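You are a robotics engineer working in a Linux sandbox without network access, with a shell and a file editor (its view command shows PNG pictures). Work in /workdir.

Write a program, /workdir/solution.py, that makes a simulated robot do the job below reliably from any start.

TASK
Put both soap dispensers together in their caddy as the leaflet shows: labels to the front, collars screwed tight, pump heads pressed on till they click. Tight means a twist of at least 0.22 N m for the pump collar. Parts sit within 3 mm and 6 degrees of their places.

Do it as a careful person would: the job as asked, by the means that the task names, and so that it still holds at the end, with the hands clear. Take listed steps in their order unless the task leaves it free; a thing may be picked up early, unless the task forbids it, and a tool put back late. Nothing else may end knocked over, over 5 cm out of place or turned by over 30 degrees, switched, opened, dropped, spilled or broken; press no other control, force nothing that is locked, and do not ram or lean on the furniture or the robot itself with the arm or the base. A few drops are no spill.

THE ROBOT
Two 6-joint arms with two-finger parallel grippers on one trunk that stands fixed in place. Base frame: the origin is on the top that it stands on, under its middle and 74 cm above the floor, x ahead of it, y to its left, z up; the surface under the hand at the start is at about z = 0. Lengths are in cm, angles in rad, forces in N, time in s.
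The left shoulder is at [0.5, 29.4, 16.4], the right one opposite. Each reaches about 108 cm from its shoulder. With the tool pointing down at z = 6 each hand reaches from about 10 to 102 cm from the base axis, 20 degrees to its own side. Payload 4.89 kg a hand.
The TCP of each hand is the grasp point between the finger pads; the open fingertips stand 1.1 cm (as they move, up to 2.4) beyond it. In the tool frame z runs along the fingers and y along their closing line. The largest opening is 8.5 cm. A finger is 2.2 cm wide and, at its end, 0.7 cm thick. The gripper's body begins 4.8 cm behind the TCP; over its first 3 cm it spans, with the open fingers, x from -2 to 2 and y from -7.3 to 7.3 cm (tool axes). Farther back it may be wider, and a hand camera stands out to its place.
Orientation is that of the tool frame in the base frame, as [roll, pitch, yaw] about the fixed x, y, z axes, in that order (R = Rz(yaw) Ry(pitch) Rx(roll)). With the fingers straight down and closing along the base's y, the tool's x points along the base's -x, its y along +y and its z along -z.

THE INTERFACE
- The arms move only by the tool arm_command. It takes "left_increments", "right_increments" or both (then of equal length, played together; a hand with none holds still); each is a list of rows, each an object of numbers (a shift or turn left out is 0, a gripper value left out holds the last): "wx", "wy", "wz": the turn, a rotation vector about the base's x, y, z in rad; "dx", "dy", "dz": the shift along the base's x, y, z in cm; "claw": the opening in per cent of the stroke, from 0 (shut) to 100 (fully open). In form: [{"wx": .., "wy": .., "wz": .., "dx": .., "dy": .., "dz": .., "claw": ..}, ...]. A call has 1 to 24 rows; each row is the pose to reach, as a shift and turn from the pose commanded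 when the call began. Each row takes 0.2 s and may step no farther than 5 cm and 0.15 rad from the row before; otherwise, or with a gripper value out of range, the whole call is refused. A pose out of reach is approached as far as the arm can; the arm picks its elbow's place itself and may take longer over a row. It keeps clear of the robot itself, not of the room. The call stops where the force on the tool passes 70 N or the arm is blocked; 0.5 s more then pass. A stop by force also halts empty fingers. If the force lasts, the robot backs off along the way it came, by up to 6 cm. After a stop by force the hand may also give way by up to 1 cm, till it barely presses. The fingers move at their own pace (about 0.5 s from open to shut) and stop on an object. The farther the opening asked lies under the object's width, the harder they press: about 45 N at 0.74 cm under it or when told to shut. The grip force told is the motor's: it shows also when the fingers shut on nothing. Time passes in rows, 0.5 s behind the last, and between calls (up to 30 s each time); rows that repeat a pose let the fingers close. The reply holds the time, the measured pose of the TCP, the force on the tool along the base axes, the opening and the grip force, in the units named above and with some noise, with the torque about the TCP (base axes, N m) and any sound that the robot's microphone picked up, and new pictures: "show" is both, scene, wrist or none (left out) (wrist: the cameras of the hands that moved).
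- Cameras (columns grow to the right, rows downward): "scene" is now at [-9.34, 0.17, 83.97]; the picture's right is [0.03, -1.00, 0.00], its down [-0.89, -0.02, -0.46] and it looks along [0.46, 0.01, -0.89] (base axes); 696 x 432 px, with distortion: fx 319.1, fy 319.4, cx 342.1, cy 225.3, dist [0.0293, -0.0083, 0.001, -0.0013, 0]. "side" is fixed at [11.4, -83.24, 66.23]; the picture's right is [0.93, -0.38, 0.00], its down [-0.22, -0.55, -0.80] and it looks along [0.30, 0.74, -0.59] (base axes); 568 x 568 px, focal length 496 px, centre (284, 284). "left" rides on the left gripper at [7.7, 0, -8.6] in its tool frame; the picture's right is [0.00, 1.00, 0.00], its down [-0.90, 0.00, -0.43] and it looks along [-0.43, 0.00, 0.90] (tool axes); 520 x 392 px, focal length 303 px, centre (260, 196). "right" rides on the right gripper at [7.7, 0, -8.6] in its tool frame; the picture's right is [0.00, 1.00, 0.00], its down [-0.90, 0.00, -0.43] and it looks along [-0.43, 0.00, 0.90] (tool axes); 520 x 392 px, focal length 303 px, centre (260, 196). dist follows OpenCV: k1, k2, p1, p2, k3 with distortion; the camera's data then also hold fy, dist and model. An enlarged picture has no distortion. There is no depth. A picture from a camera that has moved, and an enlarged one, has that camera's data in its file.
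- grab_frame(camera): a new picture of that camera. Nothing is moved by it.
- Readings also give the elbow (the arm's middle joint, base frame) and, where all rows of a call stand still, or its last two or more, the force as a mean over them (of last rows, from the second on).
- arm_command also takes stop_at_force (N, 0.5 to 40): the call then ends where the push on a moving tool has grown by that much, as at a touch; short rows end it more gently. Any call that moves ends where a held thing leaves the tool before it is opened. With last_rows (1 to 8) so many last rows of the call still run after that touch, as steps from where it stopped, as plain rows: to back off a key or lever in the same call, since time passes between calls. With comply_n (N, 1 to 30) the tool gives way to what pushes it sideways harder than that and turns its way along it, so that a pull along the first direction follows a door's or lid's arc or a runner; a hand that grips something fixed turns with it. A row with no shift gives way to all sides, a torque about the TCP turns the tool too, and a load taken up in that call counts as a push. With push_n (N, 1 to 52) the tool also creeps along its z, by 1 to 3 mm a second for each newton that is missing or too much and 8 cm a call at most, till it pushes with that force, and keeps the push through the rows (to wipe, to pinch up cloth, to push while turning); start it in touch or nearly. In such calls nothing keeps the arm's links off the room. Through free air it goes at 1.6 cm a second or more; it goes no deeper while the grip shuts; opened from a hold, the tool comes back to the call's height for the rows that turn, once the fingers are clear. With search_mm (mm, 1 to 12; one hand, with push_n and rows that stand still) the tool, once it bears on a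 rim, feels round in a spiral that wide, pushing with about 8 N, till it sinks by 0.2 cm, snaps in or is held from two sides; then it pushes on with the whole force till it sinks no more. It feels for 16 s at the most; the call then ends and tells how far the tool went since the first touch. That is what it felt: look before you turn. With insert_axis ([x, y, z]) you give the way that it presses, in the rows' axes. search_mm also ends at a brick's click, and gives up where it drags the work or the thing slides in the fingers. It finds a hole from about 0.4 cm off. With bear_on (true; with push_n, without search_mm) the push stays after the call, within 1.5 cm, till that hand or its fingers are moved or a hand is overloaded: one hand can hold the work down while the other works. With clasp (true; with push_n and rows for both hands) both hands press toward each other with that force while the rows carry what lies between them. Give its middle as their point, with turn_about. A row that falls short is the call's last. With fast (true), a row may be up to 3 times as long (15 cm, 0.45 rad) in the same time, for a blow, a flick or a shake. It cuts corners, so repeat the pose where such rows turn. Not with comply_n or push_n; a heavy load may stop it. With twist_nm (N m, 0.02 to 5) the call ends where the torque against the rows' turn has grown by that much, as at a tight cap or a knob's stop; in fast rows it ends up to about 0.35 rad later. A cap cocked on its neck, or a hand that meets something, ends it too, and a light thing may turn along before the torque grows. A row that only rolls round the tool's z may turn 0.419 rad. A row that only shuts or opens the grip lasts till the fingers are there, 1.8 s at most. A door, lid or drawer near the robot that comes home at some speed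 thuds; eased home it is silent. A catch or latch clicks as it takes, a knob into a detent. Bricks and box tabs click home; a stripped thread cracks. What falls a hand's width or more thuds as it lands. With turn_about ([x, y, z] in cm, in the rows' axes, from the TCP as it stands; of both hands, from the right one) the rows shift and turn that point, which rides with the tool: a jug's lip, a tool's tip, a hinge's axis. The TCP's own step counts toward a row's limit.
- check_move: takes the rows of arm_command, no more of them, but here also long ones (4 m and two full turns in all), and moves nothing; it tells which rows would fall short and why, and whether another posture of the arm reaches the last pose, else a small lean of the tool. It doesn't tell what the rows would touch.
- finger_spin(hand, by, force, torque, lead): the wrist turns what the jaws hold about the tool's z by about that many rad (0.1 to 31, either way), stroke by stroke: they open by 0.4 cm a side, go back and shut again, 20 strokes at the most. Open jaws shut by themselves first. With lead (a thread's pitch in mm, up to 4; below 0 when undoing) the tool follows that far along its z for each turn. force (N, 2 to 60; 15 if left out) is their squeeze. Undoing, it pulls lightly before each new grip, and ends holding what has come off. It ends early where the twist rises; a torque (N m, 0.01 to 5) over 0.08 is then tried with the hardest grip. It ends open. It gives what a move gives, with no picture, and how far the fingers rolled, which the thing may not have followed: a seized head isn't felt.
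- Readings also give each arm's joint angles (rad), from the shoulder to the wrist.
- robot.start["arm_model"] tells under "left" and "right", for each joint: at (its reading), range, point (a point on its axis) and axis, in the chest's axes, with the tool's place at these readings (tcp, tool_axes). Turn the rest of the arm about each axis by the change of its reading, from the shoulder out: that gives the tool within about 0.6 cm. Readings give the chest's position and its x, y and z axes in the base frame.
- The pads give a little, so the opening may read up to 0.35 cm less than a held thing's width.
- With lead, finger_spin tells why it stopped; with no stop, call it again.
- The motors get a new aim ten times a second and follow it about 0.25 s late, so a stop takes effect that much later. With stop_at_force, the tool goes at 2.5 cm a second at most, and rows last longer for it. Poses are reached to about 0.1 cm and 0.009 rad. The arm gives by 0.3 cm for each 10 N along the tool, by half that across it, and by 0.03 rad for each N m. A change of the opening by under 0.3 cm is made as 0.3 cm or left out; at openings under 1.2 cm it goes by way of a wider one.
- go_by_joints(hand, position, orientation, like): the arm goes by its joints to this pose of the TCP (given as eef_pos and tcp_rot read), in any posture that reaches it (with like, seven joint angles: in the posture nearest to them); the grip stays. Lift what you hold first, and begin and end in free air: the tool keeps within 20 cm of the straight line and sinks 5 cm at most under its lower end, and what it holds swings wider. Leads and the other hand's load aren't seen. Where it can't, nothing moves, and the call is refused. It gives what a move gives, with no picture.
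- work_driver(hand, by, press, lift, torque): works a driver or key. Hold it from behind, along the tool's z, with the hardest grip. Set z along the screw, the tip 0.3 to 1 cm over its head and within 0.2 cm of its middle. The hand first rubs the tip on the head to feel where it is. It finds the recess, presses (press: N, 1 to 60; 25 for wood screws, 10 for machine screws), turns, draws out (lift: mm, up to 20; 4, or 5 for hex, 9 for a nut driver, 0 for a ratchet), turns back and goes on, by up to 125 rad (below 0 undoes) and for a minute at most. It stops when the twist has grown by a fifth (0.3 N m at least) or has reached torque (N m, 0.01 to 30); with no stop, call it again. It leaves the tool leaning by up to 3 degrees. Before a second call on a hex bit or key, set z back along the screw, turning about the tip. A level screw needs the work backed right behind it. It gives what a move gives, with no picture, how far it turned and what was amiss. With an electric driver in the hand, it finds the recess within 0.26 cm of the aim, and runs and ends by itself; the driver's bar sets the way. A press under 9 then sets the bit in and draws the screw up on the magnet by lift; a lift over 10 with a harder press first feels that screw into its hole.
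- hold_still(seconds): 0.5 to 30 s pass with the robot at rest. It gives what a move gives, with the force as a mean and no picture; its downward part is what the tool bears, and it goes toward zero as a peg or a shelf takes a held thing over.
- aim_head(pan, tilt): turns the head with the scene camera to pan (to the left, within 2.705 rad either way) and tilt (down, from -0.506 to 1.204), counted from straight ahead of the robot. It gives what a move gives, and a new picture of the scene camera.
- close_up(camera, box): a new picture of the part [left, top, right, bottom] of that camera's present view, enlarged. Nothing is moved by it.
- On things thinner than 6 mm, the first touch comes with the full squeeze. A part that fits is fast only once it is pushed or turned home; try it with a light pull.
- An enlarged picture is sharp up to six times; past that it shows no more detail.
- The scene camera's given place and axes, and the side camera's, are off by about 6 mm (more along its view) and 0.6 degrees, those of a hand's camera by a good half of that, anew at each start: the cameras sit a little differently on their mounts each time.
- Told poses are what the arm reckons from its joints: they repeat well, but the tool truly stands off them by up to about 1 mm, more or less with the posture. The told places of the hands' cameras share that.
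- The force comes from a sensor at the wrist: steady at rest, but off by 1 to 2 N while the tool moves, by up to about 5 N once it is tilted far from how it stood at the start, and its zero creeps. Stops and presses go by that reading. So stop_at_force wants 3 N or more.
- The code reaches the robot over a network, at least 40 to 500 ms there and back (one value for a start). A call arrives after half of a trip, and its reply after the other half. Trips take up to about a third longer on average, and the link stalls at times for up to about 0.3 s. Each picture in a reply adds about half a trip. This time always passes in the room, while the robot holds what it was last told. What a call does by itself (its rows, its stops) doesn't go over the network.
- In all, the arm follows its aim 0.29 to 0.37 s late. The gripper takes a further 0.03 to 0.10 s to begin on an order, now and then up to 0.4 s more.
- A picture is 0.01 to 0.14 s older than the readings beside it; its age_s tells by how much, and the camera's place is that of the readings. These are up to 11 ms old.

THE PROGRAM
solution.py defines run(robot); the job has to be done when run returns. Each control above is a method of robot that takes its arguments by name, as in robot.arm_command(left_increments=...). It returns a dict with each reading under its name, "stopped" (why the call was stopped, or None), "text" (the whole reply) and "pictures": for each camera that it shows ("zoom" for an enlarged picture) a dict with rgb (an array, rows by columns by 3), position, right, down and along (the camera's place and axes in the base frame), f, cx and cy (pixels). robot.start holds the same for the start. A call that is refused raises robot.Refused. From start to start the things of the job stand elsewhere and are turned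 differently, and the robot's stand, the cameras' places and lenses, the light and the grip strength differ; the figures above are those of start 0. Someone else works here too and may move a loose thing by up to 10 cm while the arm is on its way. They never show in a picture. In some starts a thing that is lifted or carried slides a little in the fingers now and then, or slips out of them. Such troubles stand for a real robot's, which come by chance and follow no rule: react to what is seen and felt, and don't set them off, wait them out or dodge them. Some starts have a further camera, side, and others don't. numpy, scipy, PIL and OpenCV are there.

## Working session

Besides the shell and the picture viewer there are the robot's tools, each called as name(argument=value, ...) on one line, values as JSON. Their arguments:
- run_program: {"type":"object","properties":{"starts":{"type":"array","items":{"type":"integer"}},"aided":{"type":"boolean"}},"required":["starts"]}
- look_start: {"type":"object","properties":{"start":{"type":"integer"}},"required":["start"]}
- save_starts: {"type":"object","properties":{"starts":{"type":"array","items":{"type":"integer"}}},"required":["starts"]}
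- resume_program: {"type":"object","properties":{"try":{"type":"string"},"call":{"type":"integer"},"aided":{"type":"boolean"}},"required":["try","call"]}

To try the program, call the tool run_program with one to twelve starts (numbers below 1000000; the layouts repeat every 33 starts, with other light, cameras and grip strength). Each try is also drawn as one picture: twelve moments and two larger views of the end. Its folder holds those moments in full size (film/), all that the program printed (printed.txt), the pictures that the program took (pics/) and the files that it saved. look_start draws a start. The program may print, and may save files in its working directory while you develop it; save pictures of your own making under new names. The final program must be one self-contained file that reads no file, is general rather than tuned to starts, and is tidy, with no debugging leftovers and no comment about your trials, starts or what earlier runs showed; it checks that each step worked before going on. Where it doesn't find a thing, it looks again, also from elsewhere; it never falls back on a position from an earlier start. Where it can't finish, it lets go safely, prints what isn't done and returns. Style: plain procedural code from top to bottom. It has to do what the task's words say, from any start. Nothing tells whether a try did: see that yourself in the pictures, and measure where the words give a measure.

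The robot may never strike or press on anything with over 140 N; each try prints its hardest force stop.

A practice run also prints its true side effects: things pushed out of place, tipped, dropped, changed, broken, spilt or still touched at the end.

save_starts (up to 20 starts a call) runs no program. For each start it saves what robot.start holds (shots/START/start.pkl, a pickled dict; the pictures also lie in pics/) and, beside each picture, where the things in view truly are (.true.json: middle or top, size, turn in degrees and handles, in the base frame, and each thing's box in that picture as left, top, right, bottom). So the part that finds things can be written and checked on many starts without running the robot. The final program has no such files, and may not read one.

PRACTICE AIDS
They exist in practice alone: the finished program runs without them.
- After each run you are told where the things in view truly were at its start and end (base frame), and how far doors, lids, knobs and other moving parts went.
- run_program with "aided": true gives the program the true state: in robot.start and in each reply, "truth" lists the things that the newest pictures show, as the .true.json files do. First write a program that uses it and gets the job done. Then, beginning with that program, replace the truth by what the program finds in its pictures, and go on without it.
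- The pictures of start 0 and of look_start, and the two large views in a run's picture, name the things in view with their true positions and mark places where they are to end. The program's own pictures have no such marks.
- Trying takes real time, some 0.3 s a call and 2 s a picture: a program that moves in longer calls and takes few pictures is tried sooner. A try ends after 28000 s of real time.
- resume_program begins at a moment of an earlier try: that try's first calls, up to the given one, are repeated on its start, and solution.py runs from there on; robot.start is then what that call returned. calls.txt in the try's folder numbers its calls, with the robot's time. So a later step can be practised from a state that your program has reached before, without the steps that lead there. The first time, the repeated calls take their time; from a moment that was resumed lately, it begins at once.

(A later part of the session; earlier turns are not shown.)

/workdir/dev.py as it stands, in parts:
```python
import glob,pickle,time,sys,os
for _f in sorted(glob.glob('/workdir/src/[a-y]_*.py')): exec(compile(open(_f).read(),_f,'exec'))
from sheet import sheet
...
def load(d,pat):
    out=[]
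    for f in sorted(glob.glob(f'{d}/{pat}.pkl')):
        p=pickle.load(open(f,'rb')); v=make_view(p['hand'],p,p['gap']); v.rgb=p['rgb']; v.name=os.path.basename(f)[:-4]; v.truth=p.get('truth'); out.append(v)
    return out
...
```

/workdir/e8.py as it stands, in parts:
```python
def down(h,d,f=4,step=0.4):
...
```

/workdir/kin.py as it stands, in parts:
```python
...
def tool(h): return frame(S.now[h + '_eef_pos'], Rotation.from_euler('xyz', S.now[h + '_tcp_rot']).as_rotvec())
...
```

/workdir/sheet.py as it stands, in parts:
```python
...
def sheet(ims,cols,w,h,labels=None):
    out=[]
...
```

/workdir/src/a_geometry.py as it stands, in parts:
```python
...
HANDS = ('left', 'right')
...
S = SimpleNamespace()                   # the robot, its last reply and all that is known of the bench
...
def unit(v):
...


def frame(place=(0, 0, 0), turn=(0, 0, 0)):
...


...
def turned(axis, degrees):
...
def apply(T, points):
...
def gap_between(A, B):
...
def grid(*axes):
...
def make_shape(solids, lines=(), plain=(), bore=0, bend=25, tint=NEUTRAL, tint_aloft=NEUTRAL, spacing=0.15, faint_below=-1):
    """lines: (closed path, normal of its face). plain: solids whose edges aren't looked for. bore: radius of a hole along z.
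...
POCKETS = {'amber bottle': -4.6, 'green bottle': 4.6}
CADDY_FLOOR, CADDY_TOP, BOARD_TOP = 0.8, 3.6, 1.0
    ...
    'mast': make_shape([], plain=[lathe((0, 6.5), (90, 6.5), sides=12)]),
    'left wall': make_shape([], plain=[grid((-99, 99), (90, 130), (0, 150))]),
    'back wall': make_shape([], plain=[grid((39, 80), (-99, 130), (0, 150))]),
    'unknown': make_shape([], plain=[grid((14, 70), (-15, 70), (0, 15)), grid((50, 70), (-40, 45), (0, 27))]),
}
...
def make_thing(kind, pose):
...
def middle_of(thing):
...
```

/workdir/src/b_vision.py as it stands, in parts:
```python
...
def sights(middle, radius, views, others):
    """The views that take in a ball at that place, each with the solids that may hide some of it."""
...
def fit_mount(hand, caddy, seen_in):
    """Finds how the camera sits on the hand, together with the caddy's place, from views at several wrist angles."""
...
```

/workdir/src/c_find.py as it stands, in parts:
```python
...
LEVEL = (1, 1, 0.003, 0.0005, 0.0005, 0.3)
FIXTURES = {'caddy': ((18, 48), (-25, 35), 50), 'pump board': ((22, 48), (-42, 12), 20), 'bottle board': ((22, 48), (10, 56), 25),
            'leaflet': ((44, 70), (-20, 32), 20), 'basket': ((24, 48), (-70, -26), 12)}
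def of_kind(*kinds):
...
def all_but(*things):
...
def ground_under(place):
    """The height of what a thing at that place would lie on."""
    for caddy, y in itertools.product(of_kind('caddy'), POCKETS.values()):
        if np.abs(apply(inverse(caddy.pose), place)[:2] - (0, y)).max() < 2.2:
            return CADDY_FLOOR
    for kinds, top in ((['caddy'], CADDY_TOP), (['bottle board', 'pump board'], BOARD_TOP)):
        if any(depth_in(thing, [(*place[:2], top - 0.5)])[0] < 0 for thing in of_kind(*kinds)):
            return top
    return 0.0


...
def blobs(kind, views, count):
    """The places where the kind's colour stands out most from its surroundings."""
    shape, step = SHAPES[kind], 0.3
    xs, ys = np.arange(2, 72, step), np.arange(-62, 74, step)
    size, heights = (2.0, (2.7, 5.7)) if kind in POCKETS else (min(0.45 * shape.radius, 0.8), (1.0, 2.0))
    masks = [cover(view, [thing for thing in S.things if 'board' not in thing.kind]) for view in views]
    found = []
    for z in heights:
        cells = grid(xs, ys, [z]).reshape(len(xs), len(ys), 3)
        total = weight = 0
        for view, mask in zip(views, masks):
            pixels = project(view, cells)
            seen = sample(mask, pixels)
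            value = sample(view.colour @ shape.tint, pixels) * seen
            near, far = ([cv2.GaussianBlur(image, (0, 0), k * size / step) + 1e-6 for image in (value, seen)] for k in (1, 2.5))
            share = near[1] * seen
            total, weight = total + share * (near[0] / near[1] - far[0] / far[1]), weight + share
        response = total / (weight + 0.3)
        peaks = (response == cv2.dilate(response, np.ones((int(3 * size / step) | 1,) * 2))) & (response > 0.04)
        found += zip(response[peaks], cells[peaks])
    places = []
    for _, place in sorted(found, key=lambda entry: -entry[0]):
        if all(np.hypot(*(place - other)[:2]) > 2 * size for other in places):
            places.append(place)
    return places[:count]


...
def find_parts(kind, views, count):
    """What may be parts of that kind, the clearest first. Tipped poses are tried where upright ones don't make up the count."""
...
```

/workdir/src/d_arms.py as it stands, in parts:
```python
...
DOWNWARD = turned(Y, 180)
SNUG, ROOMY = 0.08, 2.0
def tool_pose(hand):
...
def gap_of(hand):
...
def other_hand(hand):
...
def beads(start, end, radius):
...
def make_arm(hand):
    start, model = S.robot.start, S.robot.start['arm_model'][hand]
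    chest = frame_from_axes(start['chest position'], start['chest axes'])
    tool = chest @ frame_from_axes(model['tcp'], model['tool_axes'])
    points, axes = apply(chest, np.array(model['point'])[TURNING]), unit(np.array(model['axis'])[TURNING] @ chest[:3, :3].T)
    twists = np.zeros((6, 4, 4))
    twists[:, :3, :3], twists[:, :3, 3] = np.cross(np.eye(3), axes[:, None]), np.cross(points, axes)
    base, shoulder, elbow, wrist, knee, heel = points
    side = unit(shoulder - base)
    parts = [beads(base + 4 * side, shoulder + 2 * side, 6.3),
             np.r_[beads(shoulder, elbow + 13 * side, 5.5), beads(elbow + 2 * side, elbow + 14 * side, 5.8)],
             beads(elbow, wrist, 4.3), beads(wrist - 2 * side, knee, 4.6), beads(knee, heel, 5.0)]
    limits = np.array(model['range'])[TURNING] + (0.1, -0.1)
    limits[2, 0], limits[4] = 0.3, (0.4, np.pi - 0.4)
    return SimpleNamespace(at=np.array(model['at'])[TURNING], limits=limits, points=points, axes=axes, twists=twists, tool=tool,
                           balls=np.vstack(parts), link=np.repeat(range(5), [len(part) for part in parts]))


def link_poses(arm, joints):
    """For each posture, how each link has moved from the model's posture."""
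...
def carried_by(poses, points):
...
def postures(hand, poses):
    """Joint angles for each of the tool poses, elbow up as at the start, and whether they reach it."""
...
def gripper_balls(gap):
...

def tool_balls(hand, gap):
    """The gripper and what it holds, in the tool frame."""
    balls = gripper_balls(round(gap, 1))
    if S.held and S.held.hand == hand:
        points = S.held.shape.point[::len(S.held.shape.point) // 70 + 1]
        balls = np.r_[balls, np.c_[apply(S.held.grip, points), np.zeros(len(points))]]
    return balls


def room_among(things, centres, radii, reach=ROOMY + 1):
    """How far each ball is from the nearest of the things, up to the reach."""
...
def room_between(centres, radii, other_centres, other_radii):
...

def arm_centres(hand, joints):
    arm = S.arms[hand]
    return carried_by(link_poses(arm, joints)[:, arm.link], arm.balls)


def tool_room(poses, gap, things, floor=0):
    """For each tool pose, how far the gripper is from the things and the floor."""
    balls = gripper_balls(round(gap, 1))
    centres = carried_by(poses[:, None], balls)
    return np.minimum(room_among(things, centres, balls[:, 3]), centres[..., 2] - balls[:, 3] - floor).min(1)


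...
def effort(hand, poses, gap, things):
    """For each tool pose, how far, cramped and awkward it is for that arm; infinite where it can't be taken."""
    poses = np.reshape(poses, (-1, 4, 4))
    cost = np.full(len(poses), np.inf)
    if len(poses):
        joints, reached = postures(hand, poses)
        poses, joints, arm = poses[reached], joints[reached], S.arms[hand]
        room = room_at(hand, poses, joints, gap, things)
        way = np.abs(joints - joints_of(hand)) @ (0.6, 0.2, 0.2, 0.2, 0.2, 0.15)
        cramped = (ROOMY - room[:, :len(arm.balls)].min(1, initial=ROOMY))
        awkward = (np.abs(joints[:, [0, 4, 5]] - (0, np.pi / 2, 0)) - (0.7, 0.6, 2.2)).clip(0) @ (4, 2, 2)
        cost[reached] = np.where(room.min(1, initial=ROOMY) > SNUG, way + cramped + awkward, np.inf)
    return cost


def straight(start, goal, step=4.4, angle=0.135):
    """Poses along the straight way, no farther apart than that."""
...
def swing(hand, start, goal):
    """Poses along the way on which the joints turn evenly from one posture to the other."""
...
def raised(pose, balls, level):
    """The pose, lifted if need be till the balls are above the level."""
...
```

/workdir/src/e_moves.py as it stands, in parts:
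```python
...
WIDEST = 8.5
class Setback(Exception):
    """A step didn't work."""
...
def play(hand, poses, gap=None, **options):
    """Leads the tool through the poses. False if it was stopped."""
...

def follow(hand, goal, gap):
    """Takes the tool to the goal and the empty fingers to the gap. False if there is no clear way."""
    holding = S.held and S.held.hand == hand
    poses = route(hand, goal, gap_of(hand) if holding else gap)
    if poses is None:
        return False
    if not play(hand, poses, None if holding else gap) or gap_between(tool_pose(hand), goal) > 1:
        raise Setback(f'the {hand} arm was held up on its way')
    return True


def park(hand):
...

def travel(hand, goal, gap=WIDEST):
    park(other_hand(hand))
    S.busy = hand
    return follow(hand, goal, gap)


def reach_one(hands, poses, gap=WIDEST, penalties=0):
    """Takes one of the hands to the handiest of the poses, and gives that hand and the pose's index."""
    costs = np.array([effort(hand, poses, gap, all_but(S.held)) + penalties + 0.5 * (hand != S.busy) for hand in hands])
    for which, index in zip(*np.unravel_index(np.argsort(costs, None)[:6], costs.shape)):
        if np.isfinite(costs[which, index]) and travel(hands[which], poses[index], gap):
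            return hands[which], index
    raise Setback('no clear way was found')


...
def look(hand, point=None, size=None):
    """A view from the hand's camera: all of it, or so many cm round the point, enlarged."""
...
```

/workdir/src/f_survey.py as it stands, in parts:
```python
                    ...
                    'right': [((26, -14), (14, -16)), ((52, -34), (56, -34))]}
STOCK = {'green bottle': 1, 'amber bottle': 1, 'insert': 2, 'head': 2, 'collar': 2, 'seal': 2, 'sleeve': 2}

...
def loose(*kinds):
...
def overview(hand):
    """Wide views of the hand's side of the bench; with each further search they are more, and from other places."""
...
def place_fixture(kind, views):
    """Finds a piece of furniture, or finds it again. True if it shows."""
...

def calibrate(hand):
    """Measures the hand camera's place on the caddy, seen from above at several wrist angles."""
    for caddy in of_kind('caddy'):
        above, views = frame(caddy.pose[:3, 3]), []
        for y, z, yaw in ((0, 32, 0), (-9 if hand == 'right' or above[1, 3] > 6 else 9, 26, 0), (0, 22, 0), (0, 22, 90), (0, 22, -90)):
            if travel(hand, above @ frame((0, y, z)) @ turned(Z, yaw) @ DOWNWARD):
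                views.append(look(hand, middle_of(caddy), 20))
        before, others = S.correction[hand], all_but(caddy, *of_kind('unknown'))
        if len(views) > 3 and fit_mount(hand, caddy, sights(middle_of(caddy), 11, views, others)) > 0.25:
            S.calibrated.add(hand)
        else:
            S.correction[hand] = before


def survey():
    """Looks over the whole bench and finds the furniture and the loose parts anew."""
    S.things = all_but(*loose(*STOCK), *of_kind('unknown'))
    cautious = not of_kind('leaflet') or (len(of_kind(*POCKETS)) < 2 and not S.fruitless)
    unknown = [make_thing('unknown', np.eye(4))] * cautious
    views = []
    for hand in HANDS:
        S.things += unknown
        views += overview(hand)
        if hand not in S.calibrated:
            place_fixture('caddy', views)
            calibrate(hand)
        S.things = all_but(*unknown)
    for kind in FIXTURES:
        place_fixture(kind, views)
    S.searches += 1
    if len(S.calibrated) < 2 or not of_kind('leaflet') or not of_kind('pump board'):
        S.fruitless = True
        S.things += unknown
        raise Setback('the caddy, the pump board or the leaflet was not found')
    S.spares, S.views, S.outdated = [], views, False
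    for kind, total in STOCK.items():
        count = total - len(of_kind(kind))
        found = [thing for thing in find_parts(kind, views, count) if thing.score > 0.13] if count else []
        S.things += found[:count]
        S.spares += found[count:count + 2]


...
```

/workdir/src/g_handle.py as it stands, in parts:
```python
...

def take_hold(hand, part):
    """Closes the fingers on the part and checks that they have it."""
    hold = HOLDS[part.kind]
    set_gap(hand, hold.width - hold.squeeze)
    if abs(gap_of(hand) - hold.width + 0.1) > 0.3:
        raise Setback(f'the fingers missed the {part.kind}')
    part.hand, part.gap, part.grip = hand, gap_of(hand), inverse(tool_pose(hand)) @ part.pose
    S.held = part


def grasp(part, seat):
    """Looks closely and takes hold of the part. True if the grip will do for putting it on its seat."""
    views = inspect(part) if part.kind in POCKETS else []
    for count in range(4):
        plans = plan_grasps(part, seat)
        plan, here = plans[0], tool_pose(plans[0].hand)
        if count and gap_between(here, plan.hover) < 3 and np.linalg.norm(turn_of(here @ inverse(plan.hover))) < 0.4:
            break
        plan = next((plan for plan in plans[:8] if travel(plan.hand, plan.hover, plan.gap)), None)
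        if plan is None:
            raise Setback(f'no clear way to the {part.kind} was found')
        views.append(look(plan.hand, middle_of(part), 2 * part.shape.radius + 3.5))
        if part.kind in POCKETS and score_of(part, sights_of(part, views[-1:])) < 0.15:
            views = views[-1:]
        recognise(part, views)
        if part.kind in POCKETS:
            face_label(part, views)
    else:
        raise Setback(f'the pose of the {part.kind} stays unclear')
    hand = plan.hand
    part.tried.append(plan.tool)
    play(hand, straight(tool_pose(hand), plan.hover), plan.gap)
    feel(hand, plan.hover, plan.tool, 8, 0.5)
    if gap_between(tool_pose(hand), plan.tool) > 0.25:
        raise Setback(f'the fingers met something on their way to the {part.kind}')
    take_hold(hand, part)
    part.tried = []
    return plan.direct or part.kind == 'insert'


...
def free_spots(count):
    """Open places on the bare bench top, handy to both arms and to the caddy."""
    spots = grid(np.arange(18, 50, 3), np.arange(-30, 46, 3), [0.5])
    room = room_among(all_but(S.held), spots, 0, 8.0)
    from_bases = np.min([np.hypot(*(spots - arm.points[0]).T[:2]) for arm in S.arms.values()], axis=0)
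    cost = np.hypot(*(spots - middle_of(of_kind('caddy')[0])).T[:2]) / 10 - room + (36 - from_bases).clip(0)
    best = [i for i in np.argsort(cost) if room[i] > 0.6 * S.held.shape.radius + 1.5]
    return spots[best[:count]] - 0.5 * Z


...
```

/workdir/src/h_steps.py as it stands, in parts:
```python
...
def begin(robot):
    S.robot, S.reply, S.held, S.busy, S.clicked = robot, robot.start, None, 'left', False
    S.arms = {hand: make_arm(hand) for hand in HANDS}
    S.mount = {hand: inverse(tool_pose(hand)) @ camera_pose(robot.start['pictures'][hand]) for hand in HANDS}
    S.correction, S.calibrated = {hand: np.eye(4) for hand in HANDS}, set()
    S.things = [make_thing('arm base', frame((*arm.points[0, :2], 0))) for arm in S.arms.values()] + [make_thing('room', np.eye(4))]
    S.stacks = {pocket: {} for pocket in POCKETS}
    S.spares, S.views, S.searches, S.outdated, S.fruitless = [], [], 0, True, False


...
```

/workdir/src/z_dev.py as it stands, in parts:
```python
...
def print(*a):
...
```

```bash
cd /workdir && python - <<'E'
import pickle,cv2,numpy as np
from sheet import sheet
P=pickle.load(open('runs/019_start0/head.p','rb'))
ims=[]
for p in P:
    im=p['rgb'].copy(); R=np.array([p['right'],p['down'],p['along']])
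    def pr(q):
        l=R@(np.array(q,float)-p['position']); return (int(l[0]/l[2]*p['f']+p['cx']),int(l[1]/l[2]*p['f']+p['cy'])) if l[2]>5 else None
    for z in (0,20,40,60,80,100):
        for t in range(-10,78,4):
            a=pr((t,68,z))
            if a: cv2.circle(im,a,1,(0,255,0),-1)
        for t in range(-70,68,4):
            a=pr((77,t,z))
            if a: cv2.circle(im,a,1,(255,0,0),-1)
    ims.append(im)
cv2.imwrite('v/a.png',sheet(ims,2,696,432)[:,:,::-1])
E
```

```text
(no output)
```

View /workdir/v/a.png

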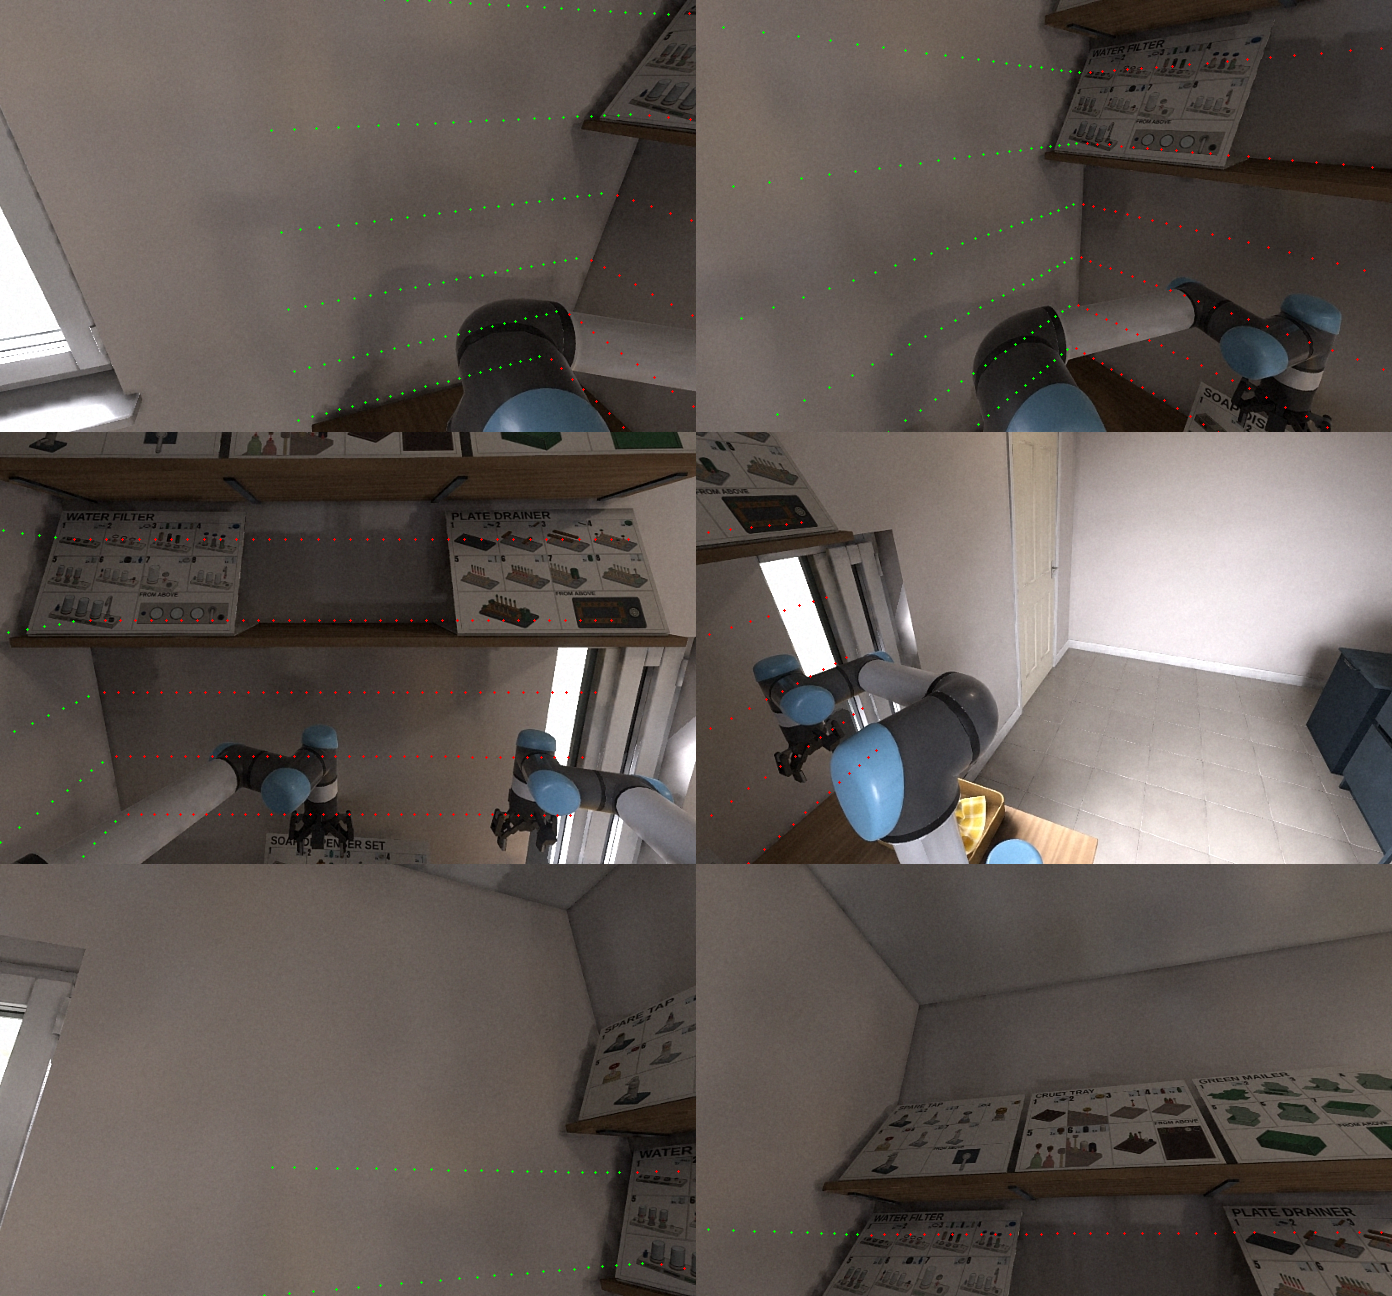

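```bash
cd /workdir && cat > ed.py <<'E'
def sub(f,a,b,n=1):
    s=open(f).read(); assert s.count(a)>=1,(f,a); assert n==0 or s.count(a)==n,(f,a,s.count(a)); open(f,'w').write(s.replace(a,b))
def func(f,name,new):
    """replace a whole top-level function"""
    import re
    s=open(f).read(); m=re.search(r'^def '+name+r'\(.*?(?=\n\n\n|\n*\Z)',s,re.S|re.M); assert m,(f,name)
    open(f,'w').write(s[:m.start()]+new.strip('\n')+s[m.end():])
A,B,C,Dd,Ee,F,G,H,Zz=['/workdir/src/'+x for x in ('a_geometry.py','b_vision.py','c_find.py','d_arms.py','e_moves.py','f_survey.py','g_handle.py','h_steps.py','z_dev.py')]
E
python - <<'E'
from ed import *
sub(A,"""    'left wall': make_shape([], plain=[grid((-99, 99), (90, 130), (0, 150))]),
    'back wall': make_shape([], plain=[grid((39, 80), (-99, 130), (0, 150))]),
""","""    'walls': make_shape([], plain=[grid((-99, 99), (90, 130), (0, 150)), grid((38, 80), (-99, 130), (0, 150)),
                                   [(x, y, z) for x, z in ((17, 74), (17, 150), (40, 150), (40, 62)) for y in (-99, 130)]]),
""")
sub(C,"if 'board' not in thing.kind]) for view in views]","if thing.kind not in (*BOARDS, 'walls')]) for view in views]")
sub(C,"(['bottle board', 'pump board'], BOARD_TOP)","(BOARDS, BOARD_TOP)")
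sub(C,"FIXTURES = {'caddy'","BOARDS = ('bottle board', 'pump board')\nFIXTURES = {'caddy'")
sub(G,"if 'board' not in thing.kind]","if thing.kind not in BOARDS]")
sub(Dd,"""             beads(elbow, wrist, 4.3), beads(wrist - 2 * side, knee, 4.6), beads(knee, heel, 5.0)]""",
"""             np.r_[beads(elbow, wrist, 4.3), beads(elbow, elbow + 6 * unit(wrist - elbow), 6.0)],
             beads(wrist - 2.5 * side, knee, 4.8), beads(knee, heel, 5.0)]""")
func(Dd,'room_at','''
def body_of(hand, poses, joints, gap):
    """The arm's and the tool's balls: their centres for each tool pose, their radii and their links."""
    arm, balls = S.arms[hand], tool_balls(hand, gap)
    centres = np.hstack([carried_by(link_poses(arm, joints)[:, arm.link], arm.balls), carried_by(poses[:, None], balls)])
    return centres, np.r_[arm.balls[:, 3], balls[:, 3]], np.r_[arm.link, np.full(len(balls), 5)]


def room_at(hand, poses, joints, gap, things, other_pose=None):
    """For each tool pose and each ball of that arm: its distance from the things, the bench top and the rest of the robot."""
    centres, radii, link = body_of(hand, poses, joints, gap)
    room = np.minimum(room_among([thing for thing in things if thing.kind != 'arm base'], centres, radii), centres[..., 2] - radii)
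    room[:, link > 1] = np.minimum(room[:, link > 1], room_among(of_kind('arm base'), centres[:, link > 1], radii[link > 1]))
    for far, near in ((link > 2, link < 2), (link == 5, link == 2)):
        room[:, far] = np.minimum(room[:, far], room_between(centres[:, far], radii[far], centres[:, near], radii[near]))
    if other_pose is not None:
        other = other_hand(hand)
        other_centres, other_radii, _ = body_of(other, other_pose[None], postures(other, other_pose[None])[0], gap_of(other))
        room = np.minimum(room, room_between(centres, radii, other_centres[0], other_radii) - 1.5)
    return room
''')
s=open(Dd).read(); i=s.index('def arm_centres'); j=s.index('def tool_room'); open(Dd,'w').write(s[:i]+s[j:])
sub(Dd,"""        cost[reached] = np.where(room.min(1, initial=ROOMY) > SNUG, way + cramped + awkward, np.inf)""",
"""        barred = [any(np.abs(posture - other).max() < 0.3 for other in arm.barred) for posture in joints]
        cost[reached] = np.where((room.min(1, initial=ROOMY) <= SNUG) | barred, np.inf, way + cramped + awkward)""")
sub(Dd,"link=np.repeat(range(5), [len(part) for part in parts]))","link=np.repeat(range(5), [len(part) for part in parts]), barred=[])")
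sub(Dd,"""    if len(poses):
        joints, reached = postures(hand, poses)
        poses, joints, arm""","""    joints, reached = postures(hand, poses)
    if reached.any():
        poses, joints, arm""")
sub(Dd,"room[:, :len(arm.balls)].min(1, initial=ROOMY))","room[:, :len(arm.balls)].min(1).clip(None, ROOMY))")
sub(Dd,"(room.min(1, initial=ROOMY) <= SNUG)","(room.min(1) <= SNUG)")
func(Dd,'route','''
def route(hand, goal, gap, other_pose):
    """Tool poses that lead to the goal clear of everything, with the other hand at that pose: up, across and down. None if none do."""
    start, balls, things = tool_pose(hand), tool_balls(hand, gap), all_but(S.held)
    middle = frame((38, 22 if hand == 'left' else -22, 38)) @ DOWNWARD
    levels = ([0] if gap_between(start, goal) < 5 else []) + [19, 27, 35, 10]
    for level, via in [(level, []) for level in levels] + [(level, [middle]) for level in (19, 30, 10)]:
        stations = np.array([raised(start, balls, level), *via, raised(goal, balls, level)])
        joints = postures(hand, stations)[0]
        poses = [start] + (straight(start, stations[0]) if gap_between(start, stations[0]) > 0.1 else [])
        for here, there in zip(joints, joints[1:]):
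            poses += swing(hand, here, there)
        poses = np.array(poses + straight(poses[-1], goal))
        joints, reached = postures(hand, poses)
        room = room_at(hand, poses, joints, gap, things, other_pose)
        wanted = np.minimum(ROOMY, np.minimum(room[0], room[-1])) - 0.3
        if room[-1].min() <= 0:
            break
        if reached[3:].all() and (room > wanted).all() and np.abs(np.diff(joints, axis=0)).max() < 0.8:
            return list(poses[1:])
    return None
''')
func(Ee,'follow','''
def follow(hand, goal, gap):
    """Takes the tool to the goal and the empty fingers to the gap. False if there is no clear way."""
    poses = route(hand, goal, gap, tool_pose(other_hand(hand)))
    if poses is None:
        return False
    if not play(hand, poses, None if is_holding(hand) else gap) or gap_between(tool_pose(hand), goal) > 1:
        S.arms[hand].barred += list(postures(hand, goal[None])[0]) * bool(S.reply['stopped'])
        raise Setback(f'the {hand} arm was held up on its way')
    return True
''')
func(Ee,'park','''
def parkings(hand):
    """Poses that keep the hand out of the way, each with the shoulder turned elsewhere; the one that it has comes first."""
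    poses = [frame((x, y if hand == 'left' else -y, z)) @ DOWNWARD for x, y, z in ((40, 46, 42), (41, 28, 54), (36, 8, 62))]
    return sorted(poses, key=lambda pose: gap_between(tool_pose(hand), pose) > 1.5)


def park(hand, poses):
    return any(gap_between(tool_pose(hand), pose) < 1.5 or follow(hand, pose, WIDEST) for pose in poses)
''')
func(Ee,'travel','''
def travel(hand, goal, gap=WIDEST):
    """Takes the tool to the goal, with the other hand parked where it leaves room. False if there is no clear way."""
    for pose in parkings(other_hand(hand)):
        if route(hand, goal, gap, pose) and park(other_hand(hand), [pose]):
            S.busy = hand
            return follow(hand, goal, gap)
    return False
''')
sub(Ee,"np.argsort(costs, None)[:6]","np.argsort(costs, None)[:12]")
func(Dd,'tool_balls','''
def is_holding(hand):
    return bool(S.held) and S.held.hand == hand


def tool_balls(hand, gap):
    """The gripper in the tool frame: empty at that gap, or as it is with the part that it holds."""
    if not is_holding(hand):
        return gripper_balls(round(gap, 1))
    points = S.held.shape.point[::len(S.held.shape.point) // 70 + 1]
    return np.r_[gripper_balls(round(gap, 1) if gap < S.held.gap + 1.5 else round(S.held.gap, 1)), np.c_[apply(S.held.grip, points), np.zeros(len(points))]]
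''')
func(Dd,'tool_balls','''
def tool_balls(hand, gap):
    """The gripper and what it holds, in the tool frame. Fingers that hold a part open by 1.2 cm at the most."""
    if not is_holding(hand):
        return gripper_balls(round(gap, 1))
    points = apply(S.held.grip, S.held.shape.point[::len(S.held.shape.point) // 70 + 1])
    return np.r_[gripper_balls(round(min(gap, S.held.gap + 1.2), 1)), np.c_[points, np.zeros(len(points))]]
''')
func(F,'calibrate','''
def calibrate(hand):
    """Measures the hand camera's place on the caddy, seen from above at several wrist angles."""
    for caddy in of_kind('caddy'):
        above, views = frame(caddy.pose[:3, 3]), []
        for y, z, yaw in ((0, 32, 0), (-9 if hand == 'right' or above[1, 3] > 6 else 9, 26, 0), (0, 22, 0), (0, 22, 90), (0, 22, -90)):
            if travel(hand, above @ frame((0, y, z)) @ turned(Z, yaw) @ DOWNWARD):
                views.append(look(hand, middle_of(caddy), 20))
        others = all_but(caddy, *of_kind('unknown'))
        scores = fit_mount(hand, caddy, sights(middle_of(caddy), 11, views, others)) if len(views) > 3 else [0]
        if min(scores) > max(0.25, 0.7 * max(scores)):
            S.calibrated.add(hand)
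        else:
            S.correction[hand] = np.eye(4)
''')
func(F,'survey','''
def survey():
    """Looks over the whole bench and finds the furniture and the loose parts anew."""
    S.things = all_but(*loose(*STOCK), *of_kind('unknown'))
    if not of_kind('leaflet') or (len(of_kind(*POCKETS)) < 2 and not S.fruitless):
        S.things.append(make_thing('unknown', np.eye(4)))
    views = overview('right')
    if not of_kind('pump board') and place_fixture('pump board', views):
        of_kind('walls')[0].pose = frame(of_kind('pump board')[0].pose[:3, 3])
    views += overview('left')
    for hand in HANDS:
        if hand not in S.calibrated and place_fixture('caddy', views):
            calibrate(hand)
    for kind in FIXTURES:
        place_fixture(kind, views)
    S.searches += 1
    if len(S.calibrated) < 2 or not of_kind('leaflet') or not of_kind('pump board'):
        S.fruitless = True
        raise Setback('the caddy, the pump board or the leaflet was not found')
    S.things, S.spares, S.views, S.outdated = all_but(*of_kind('unknown')), [], views, False
    for kind, total in STOCK.items():
        count = total - len(of_kind(kind))
        found = [thing for thing in find_parts(kind, views, count) if thing.score > 0.13] if count else []
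        S.things += found[:count]
        S.spares += found[count:count + 2]
''')
sub(H,"""for arm in S.arms.values()] + [make_thing('room', np.eye(4))]""","""for arm in S.arms.values()]
    S.things += [make_thing('mast', np.eye(4)), make_thing('walls', frame(NEAREST_BOARD))]""")
sub(F,"STOCK = {","NEAREST_BOARD = (31, -30, 0)            # the walls are reckoned from the pump board; from here till it is found\nSTOCK = {")
sub(G,"""        plan = next((plan for plan in plans[:8] if travel(plan.hand, plan.hover, plan.gap)), None)
""","""        plan = next((plan for plan in unlike(plans)[:12] if travel(plan.hand, plan.hover, plan.gap)), None)
""")
sub(G,"def take_hold(",'''def unlike(plans):
    """The plans without those that are much like a better one."""
    kept = []
    for plan in plans:
        if all(plan.hand != other.hand or np.trace(plan.tool[:3, :3] @ other.tool[:3, :3].T) < 2.7 for other in kept):
            kept.append(plan)
    return kept


def take_hold(''')
E
python - <<'E'
import pickle
s=pickle.load(open('/workdir/shots/5/start.pkl','rb')); print([k for k in s]); 
from tab import things
import os; os.chdir('/workdir')
for t in things(5): print(t)
E
```

```text
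['stopped', 'text', 'clock', 'left_eef_pos', 'left_tcp_rot', 'left_contact_force', 'left_torque', 'left_finger_gap', 'left_grip_force', 'left_joint angles', 'left_elbow', 'right_eef_pos', 'right_tcp_rot', 'right_contact_force', 'right_torque', 'right_finger_gap', 'right_grip_force', 'right_joint angles', 'right_elbow', 'chest position', 'chest axes', 'pictures', 'arm_model']
{'name': 'bottle board', 'centre': [32.8, 40.6, 0.7], 'size': [20.0, 20.0, 1.4], 'yaw': -83.0, 'tilt': 0, 'foot_top_z': [0.0, 1.4], 'box': [283, 251, 349, 266]}
{'name': 'dish soap bottle', 'centre': [19.6, 40.0, 6.1], 'size': [5.4, 5.4, 11.3], 'yaw': 143.0, 'tilt': 11, 'foot_top_z': [-0.1, 12.4], 'box': [263, 208, 283, 216]}
{'name': 'hand soap bottle', 'centre': [21.8, 58.2, 2.7], 'size': [5.4, 5.4, 11.3], 'yaw': 91.0, 'tilt': 90, 'foot_top_z': [0.0, 5.4], 'box': [281, 189, 302, 214]}
{'name': 'leaflet', 'centre': [57.8, 14.2, 13.3], 'size': [42.0, 19.3, 26.5], 'yaw': -92.0, 'tilt': 0, 'foot_top_z': [0.0, 26.5], 'box': [343, 229, 429, 370]}
{'name': 'neck seal', 'centre': [29.0, 40.5, 1.4], 'size': [2.7, 2.7, 0.8], 'yaw': 88.0, 'tilt': 0, 'foot_top_z': [1.0, 1.8]}
{'name': 'neck seal', 'centre': [42.8, 24.6, 0.4], 'size': [2.7, 2.7, 0.8], 'yaw': -3.0, 'tilt': 0, 'foot_top_z': [0.0, 0.8], 'box': [337, 276, 346, 283]}
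{'name': 'pump board', 'centre': [36.0, -10.0, 5.7], 'size': [22.0, 22.0, 11.4], 'yaw': -90.0, 'tilt': 0, 'foot_top_z': [0.0, 11.4], 'box': [248, 315, 345, 399]}
{'name': 'pump collar', 'centre': [28.0, -18.0, 2.0], 'size': [3.5, 3.5, 2.0], 'yaw': -90.0, 'tilt': 0, 'foot_top_z': [1.0, 3.0], 'box': [255, 368, 269, 383]}
{'name': 'pump collar', 'centre': [28.0, -2.0, 2.0], 'size': [3.5, 3.5, 2.0], 'yaw': -90.0, 'tilt': 0, 'foot_top_z': [1.0, 3.0], 'box': [268, 325, 281, 339]}
{'name': 'pump head', 'centre': [34.6, -14.5, 2.1], 'size': [2.6, 5.3, 2.2], 'yaw': -90.0, 'tilt': 0, 'foot_top_z': [1.0, 3.2], 'box': [280, 363, 300, 375]}
{'name': 'pump head', 'centre': [34.6, -5.5, 2.1], 'size': [2.6, 5.3, 2.2], 'yaw': -90.0, 'tilt': 0, 'foot_top_z': [1.0, 3.2], 'box': [286, 339, 306, 350]}
{'name': 'pump insert', 'centre': [43.5, -14.5, 8.1], 'size': [2.6, 2.6, 13.4], 'yaw': -90.0, 'tilt': 0, 'foot_top_z': [1.4, 14.8], 'box': [319, 337, 330, 376]}
{'name': 'pump insert', 'centre': [43.5, -5.5, 8.1], 'size': [2.6, 2.6, 13.4], 'yaw': -90.0, 'tilt': 0, 'foot_top_z': [1.4, 14.8], 'box': [325, 313, 335, 327]}
{'name': 'soap caddy', 'centre': [32.9, 13.5, 1.8], 'size': [18.0, 8.8, 3.6], 'yaw': -108.0, 'tilt': 0, 'foot_top_z': [0.0, 3.6], 'box': [273, 271, 330, 326]}
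{'name': 'stem sleeve', 'centre': [19.4, 6.7, 0.6], 'size': [1.4, 1.4, 1.2], 'yaw': 151.0, 'tilt': 0, 'foot_top_z': [0.0, 1.2], 'box': [248, 307, 254, 314]}
{'name': 'stem sleeve', 'centre': [21.0, -18.5, 0.6], 'size': [1.4, 1.4, 1.2], 'yaw': -82.0, 'tilt': 0, 'foot_top_z': [0.0, 1.2], 'box': [232, 373, 238, 380]}
```

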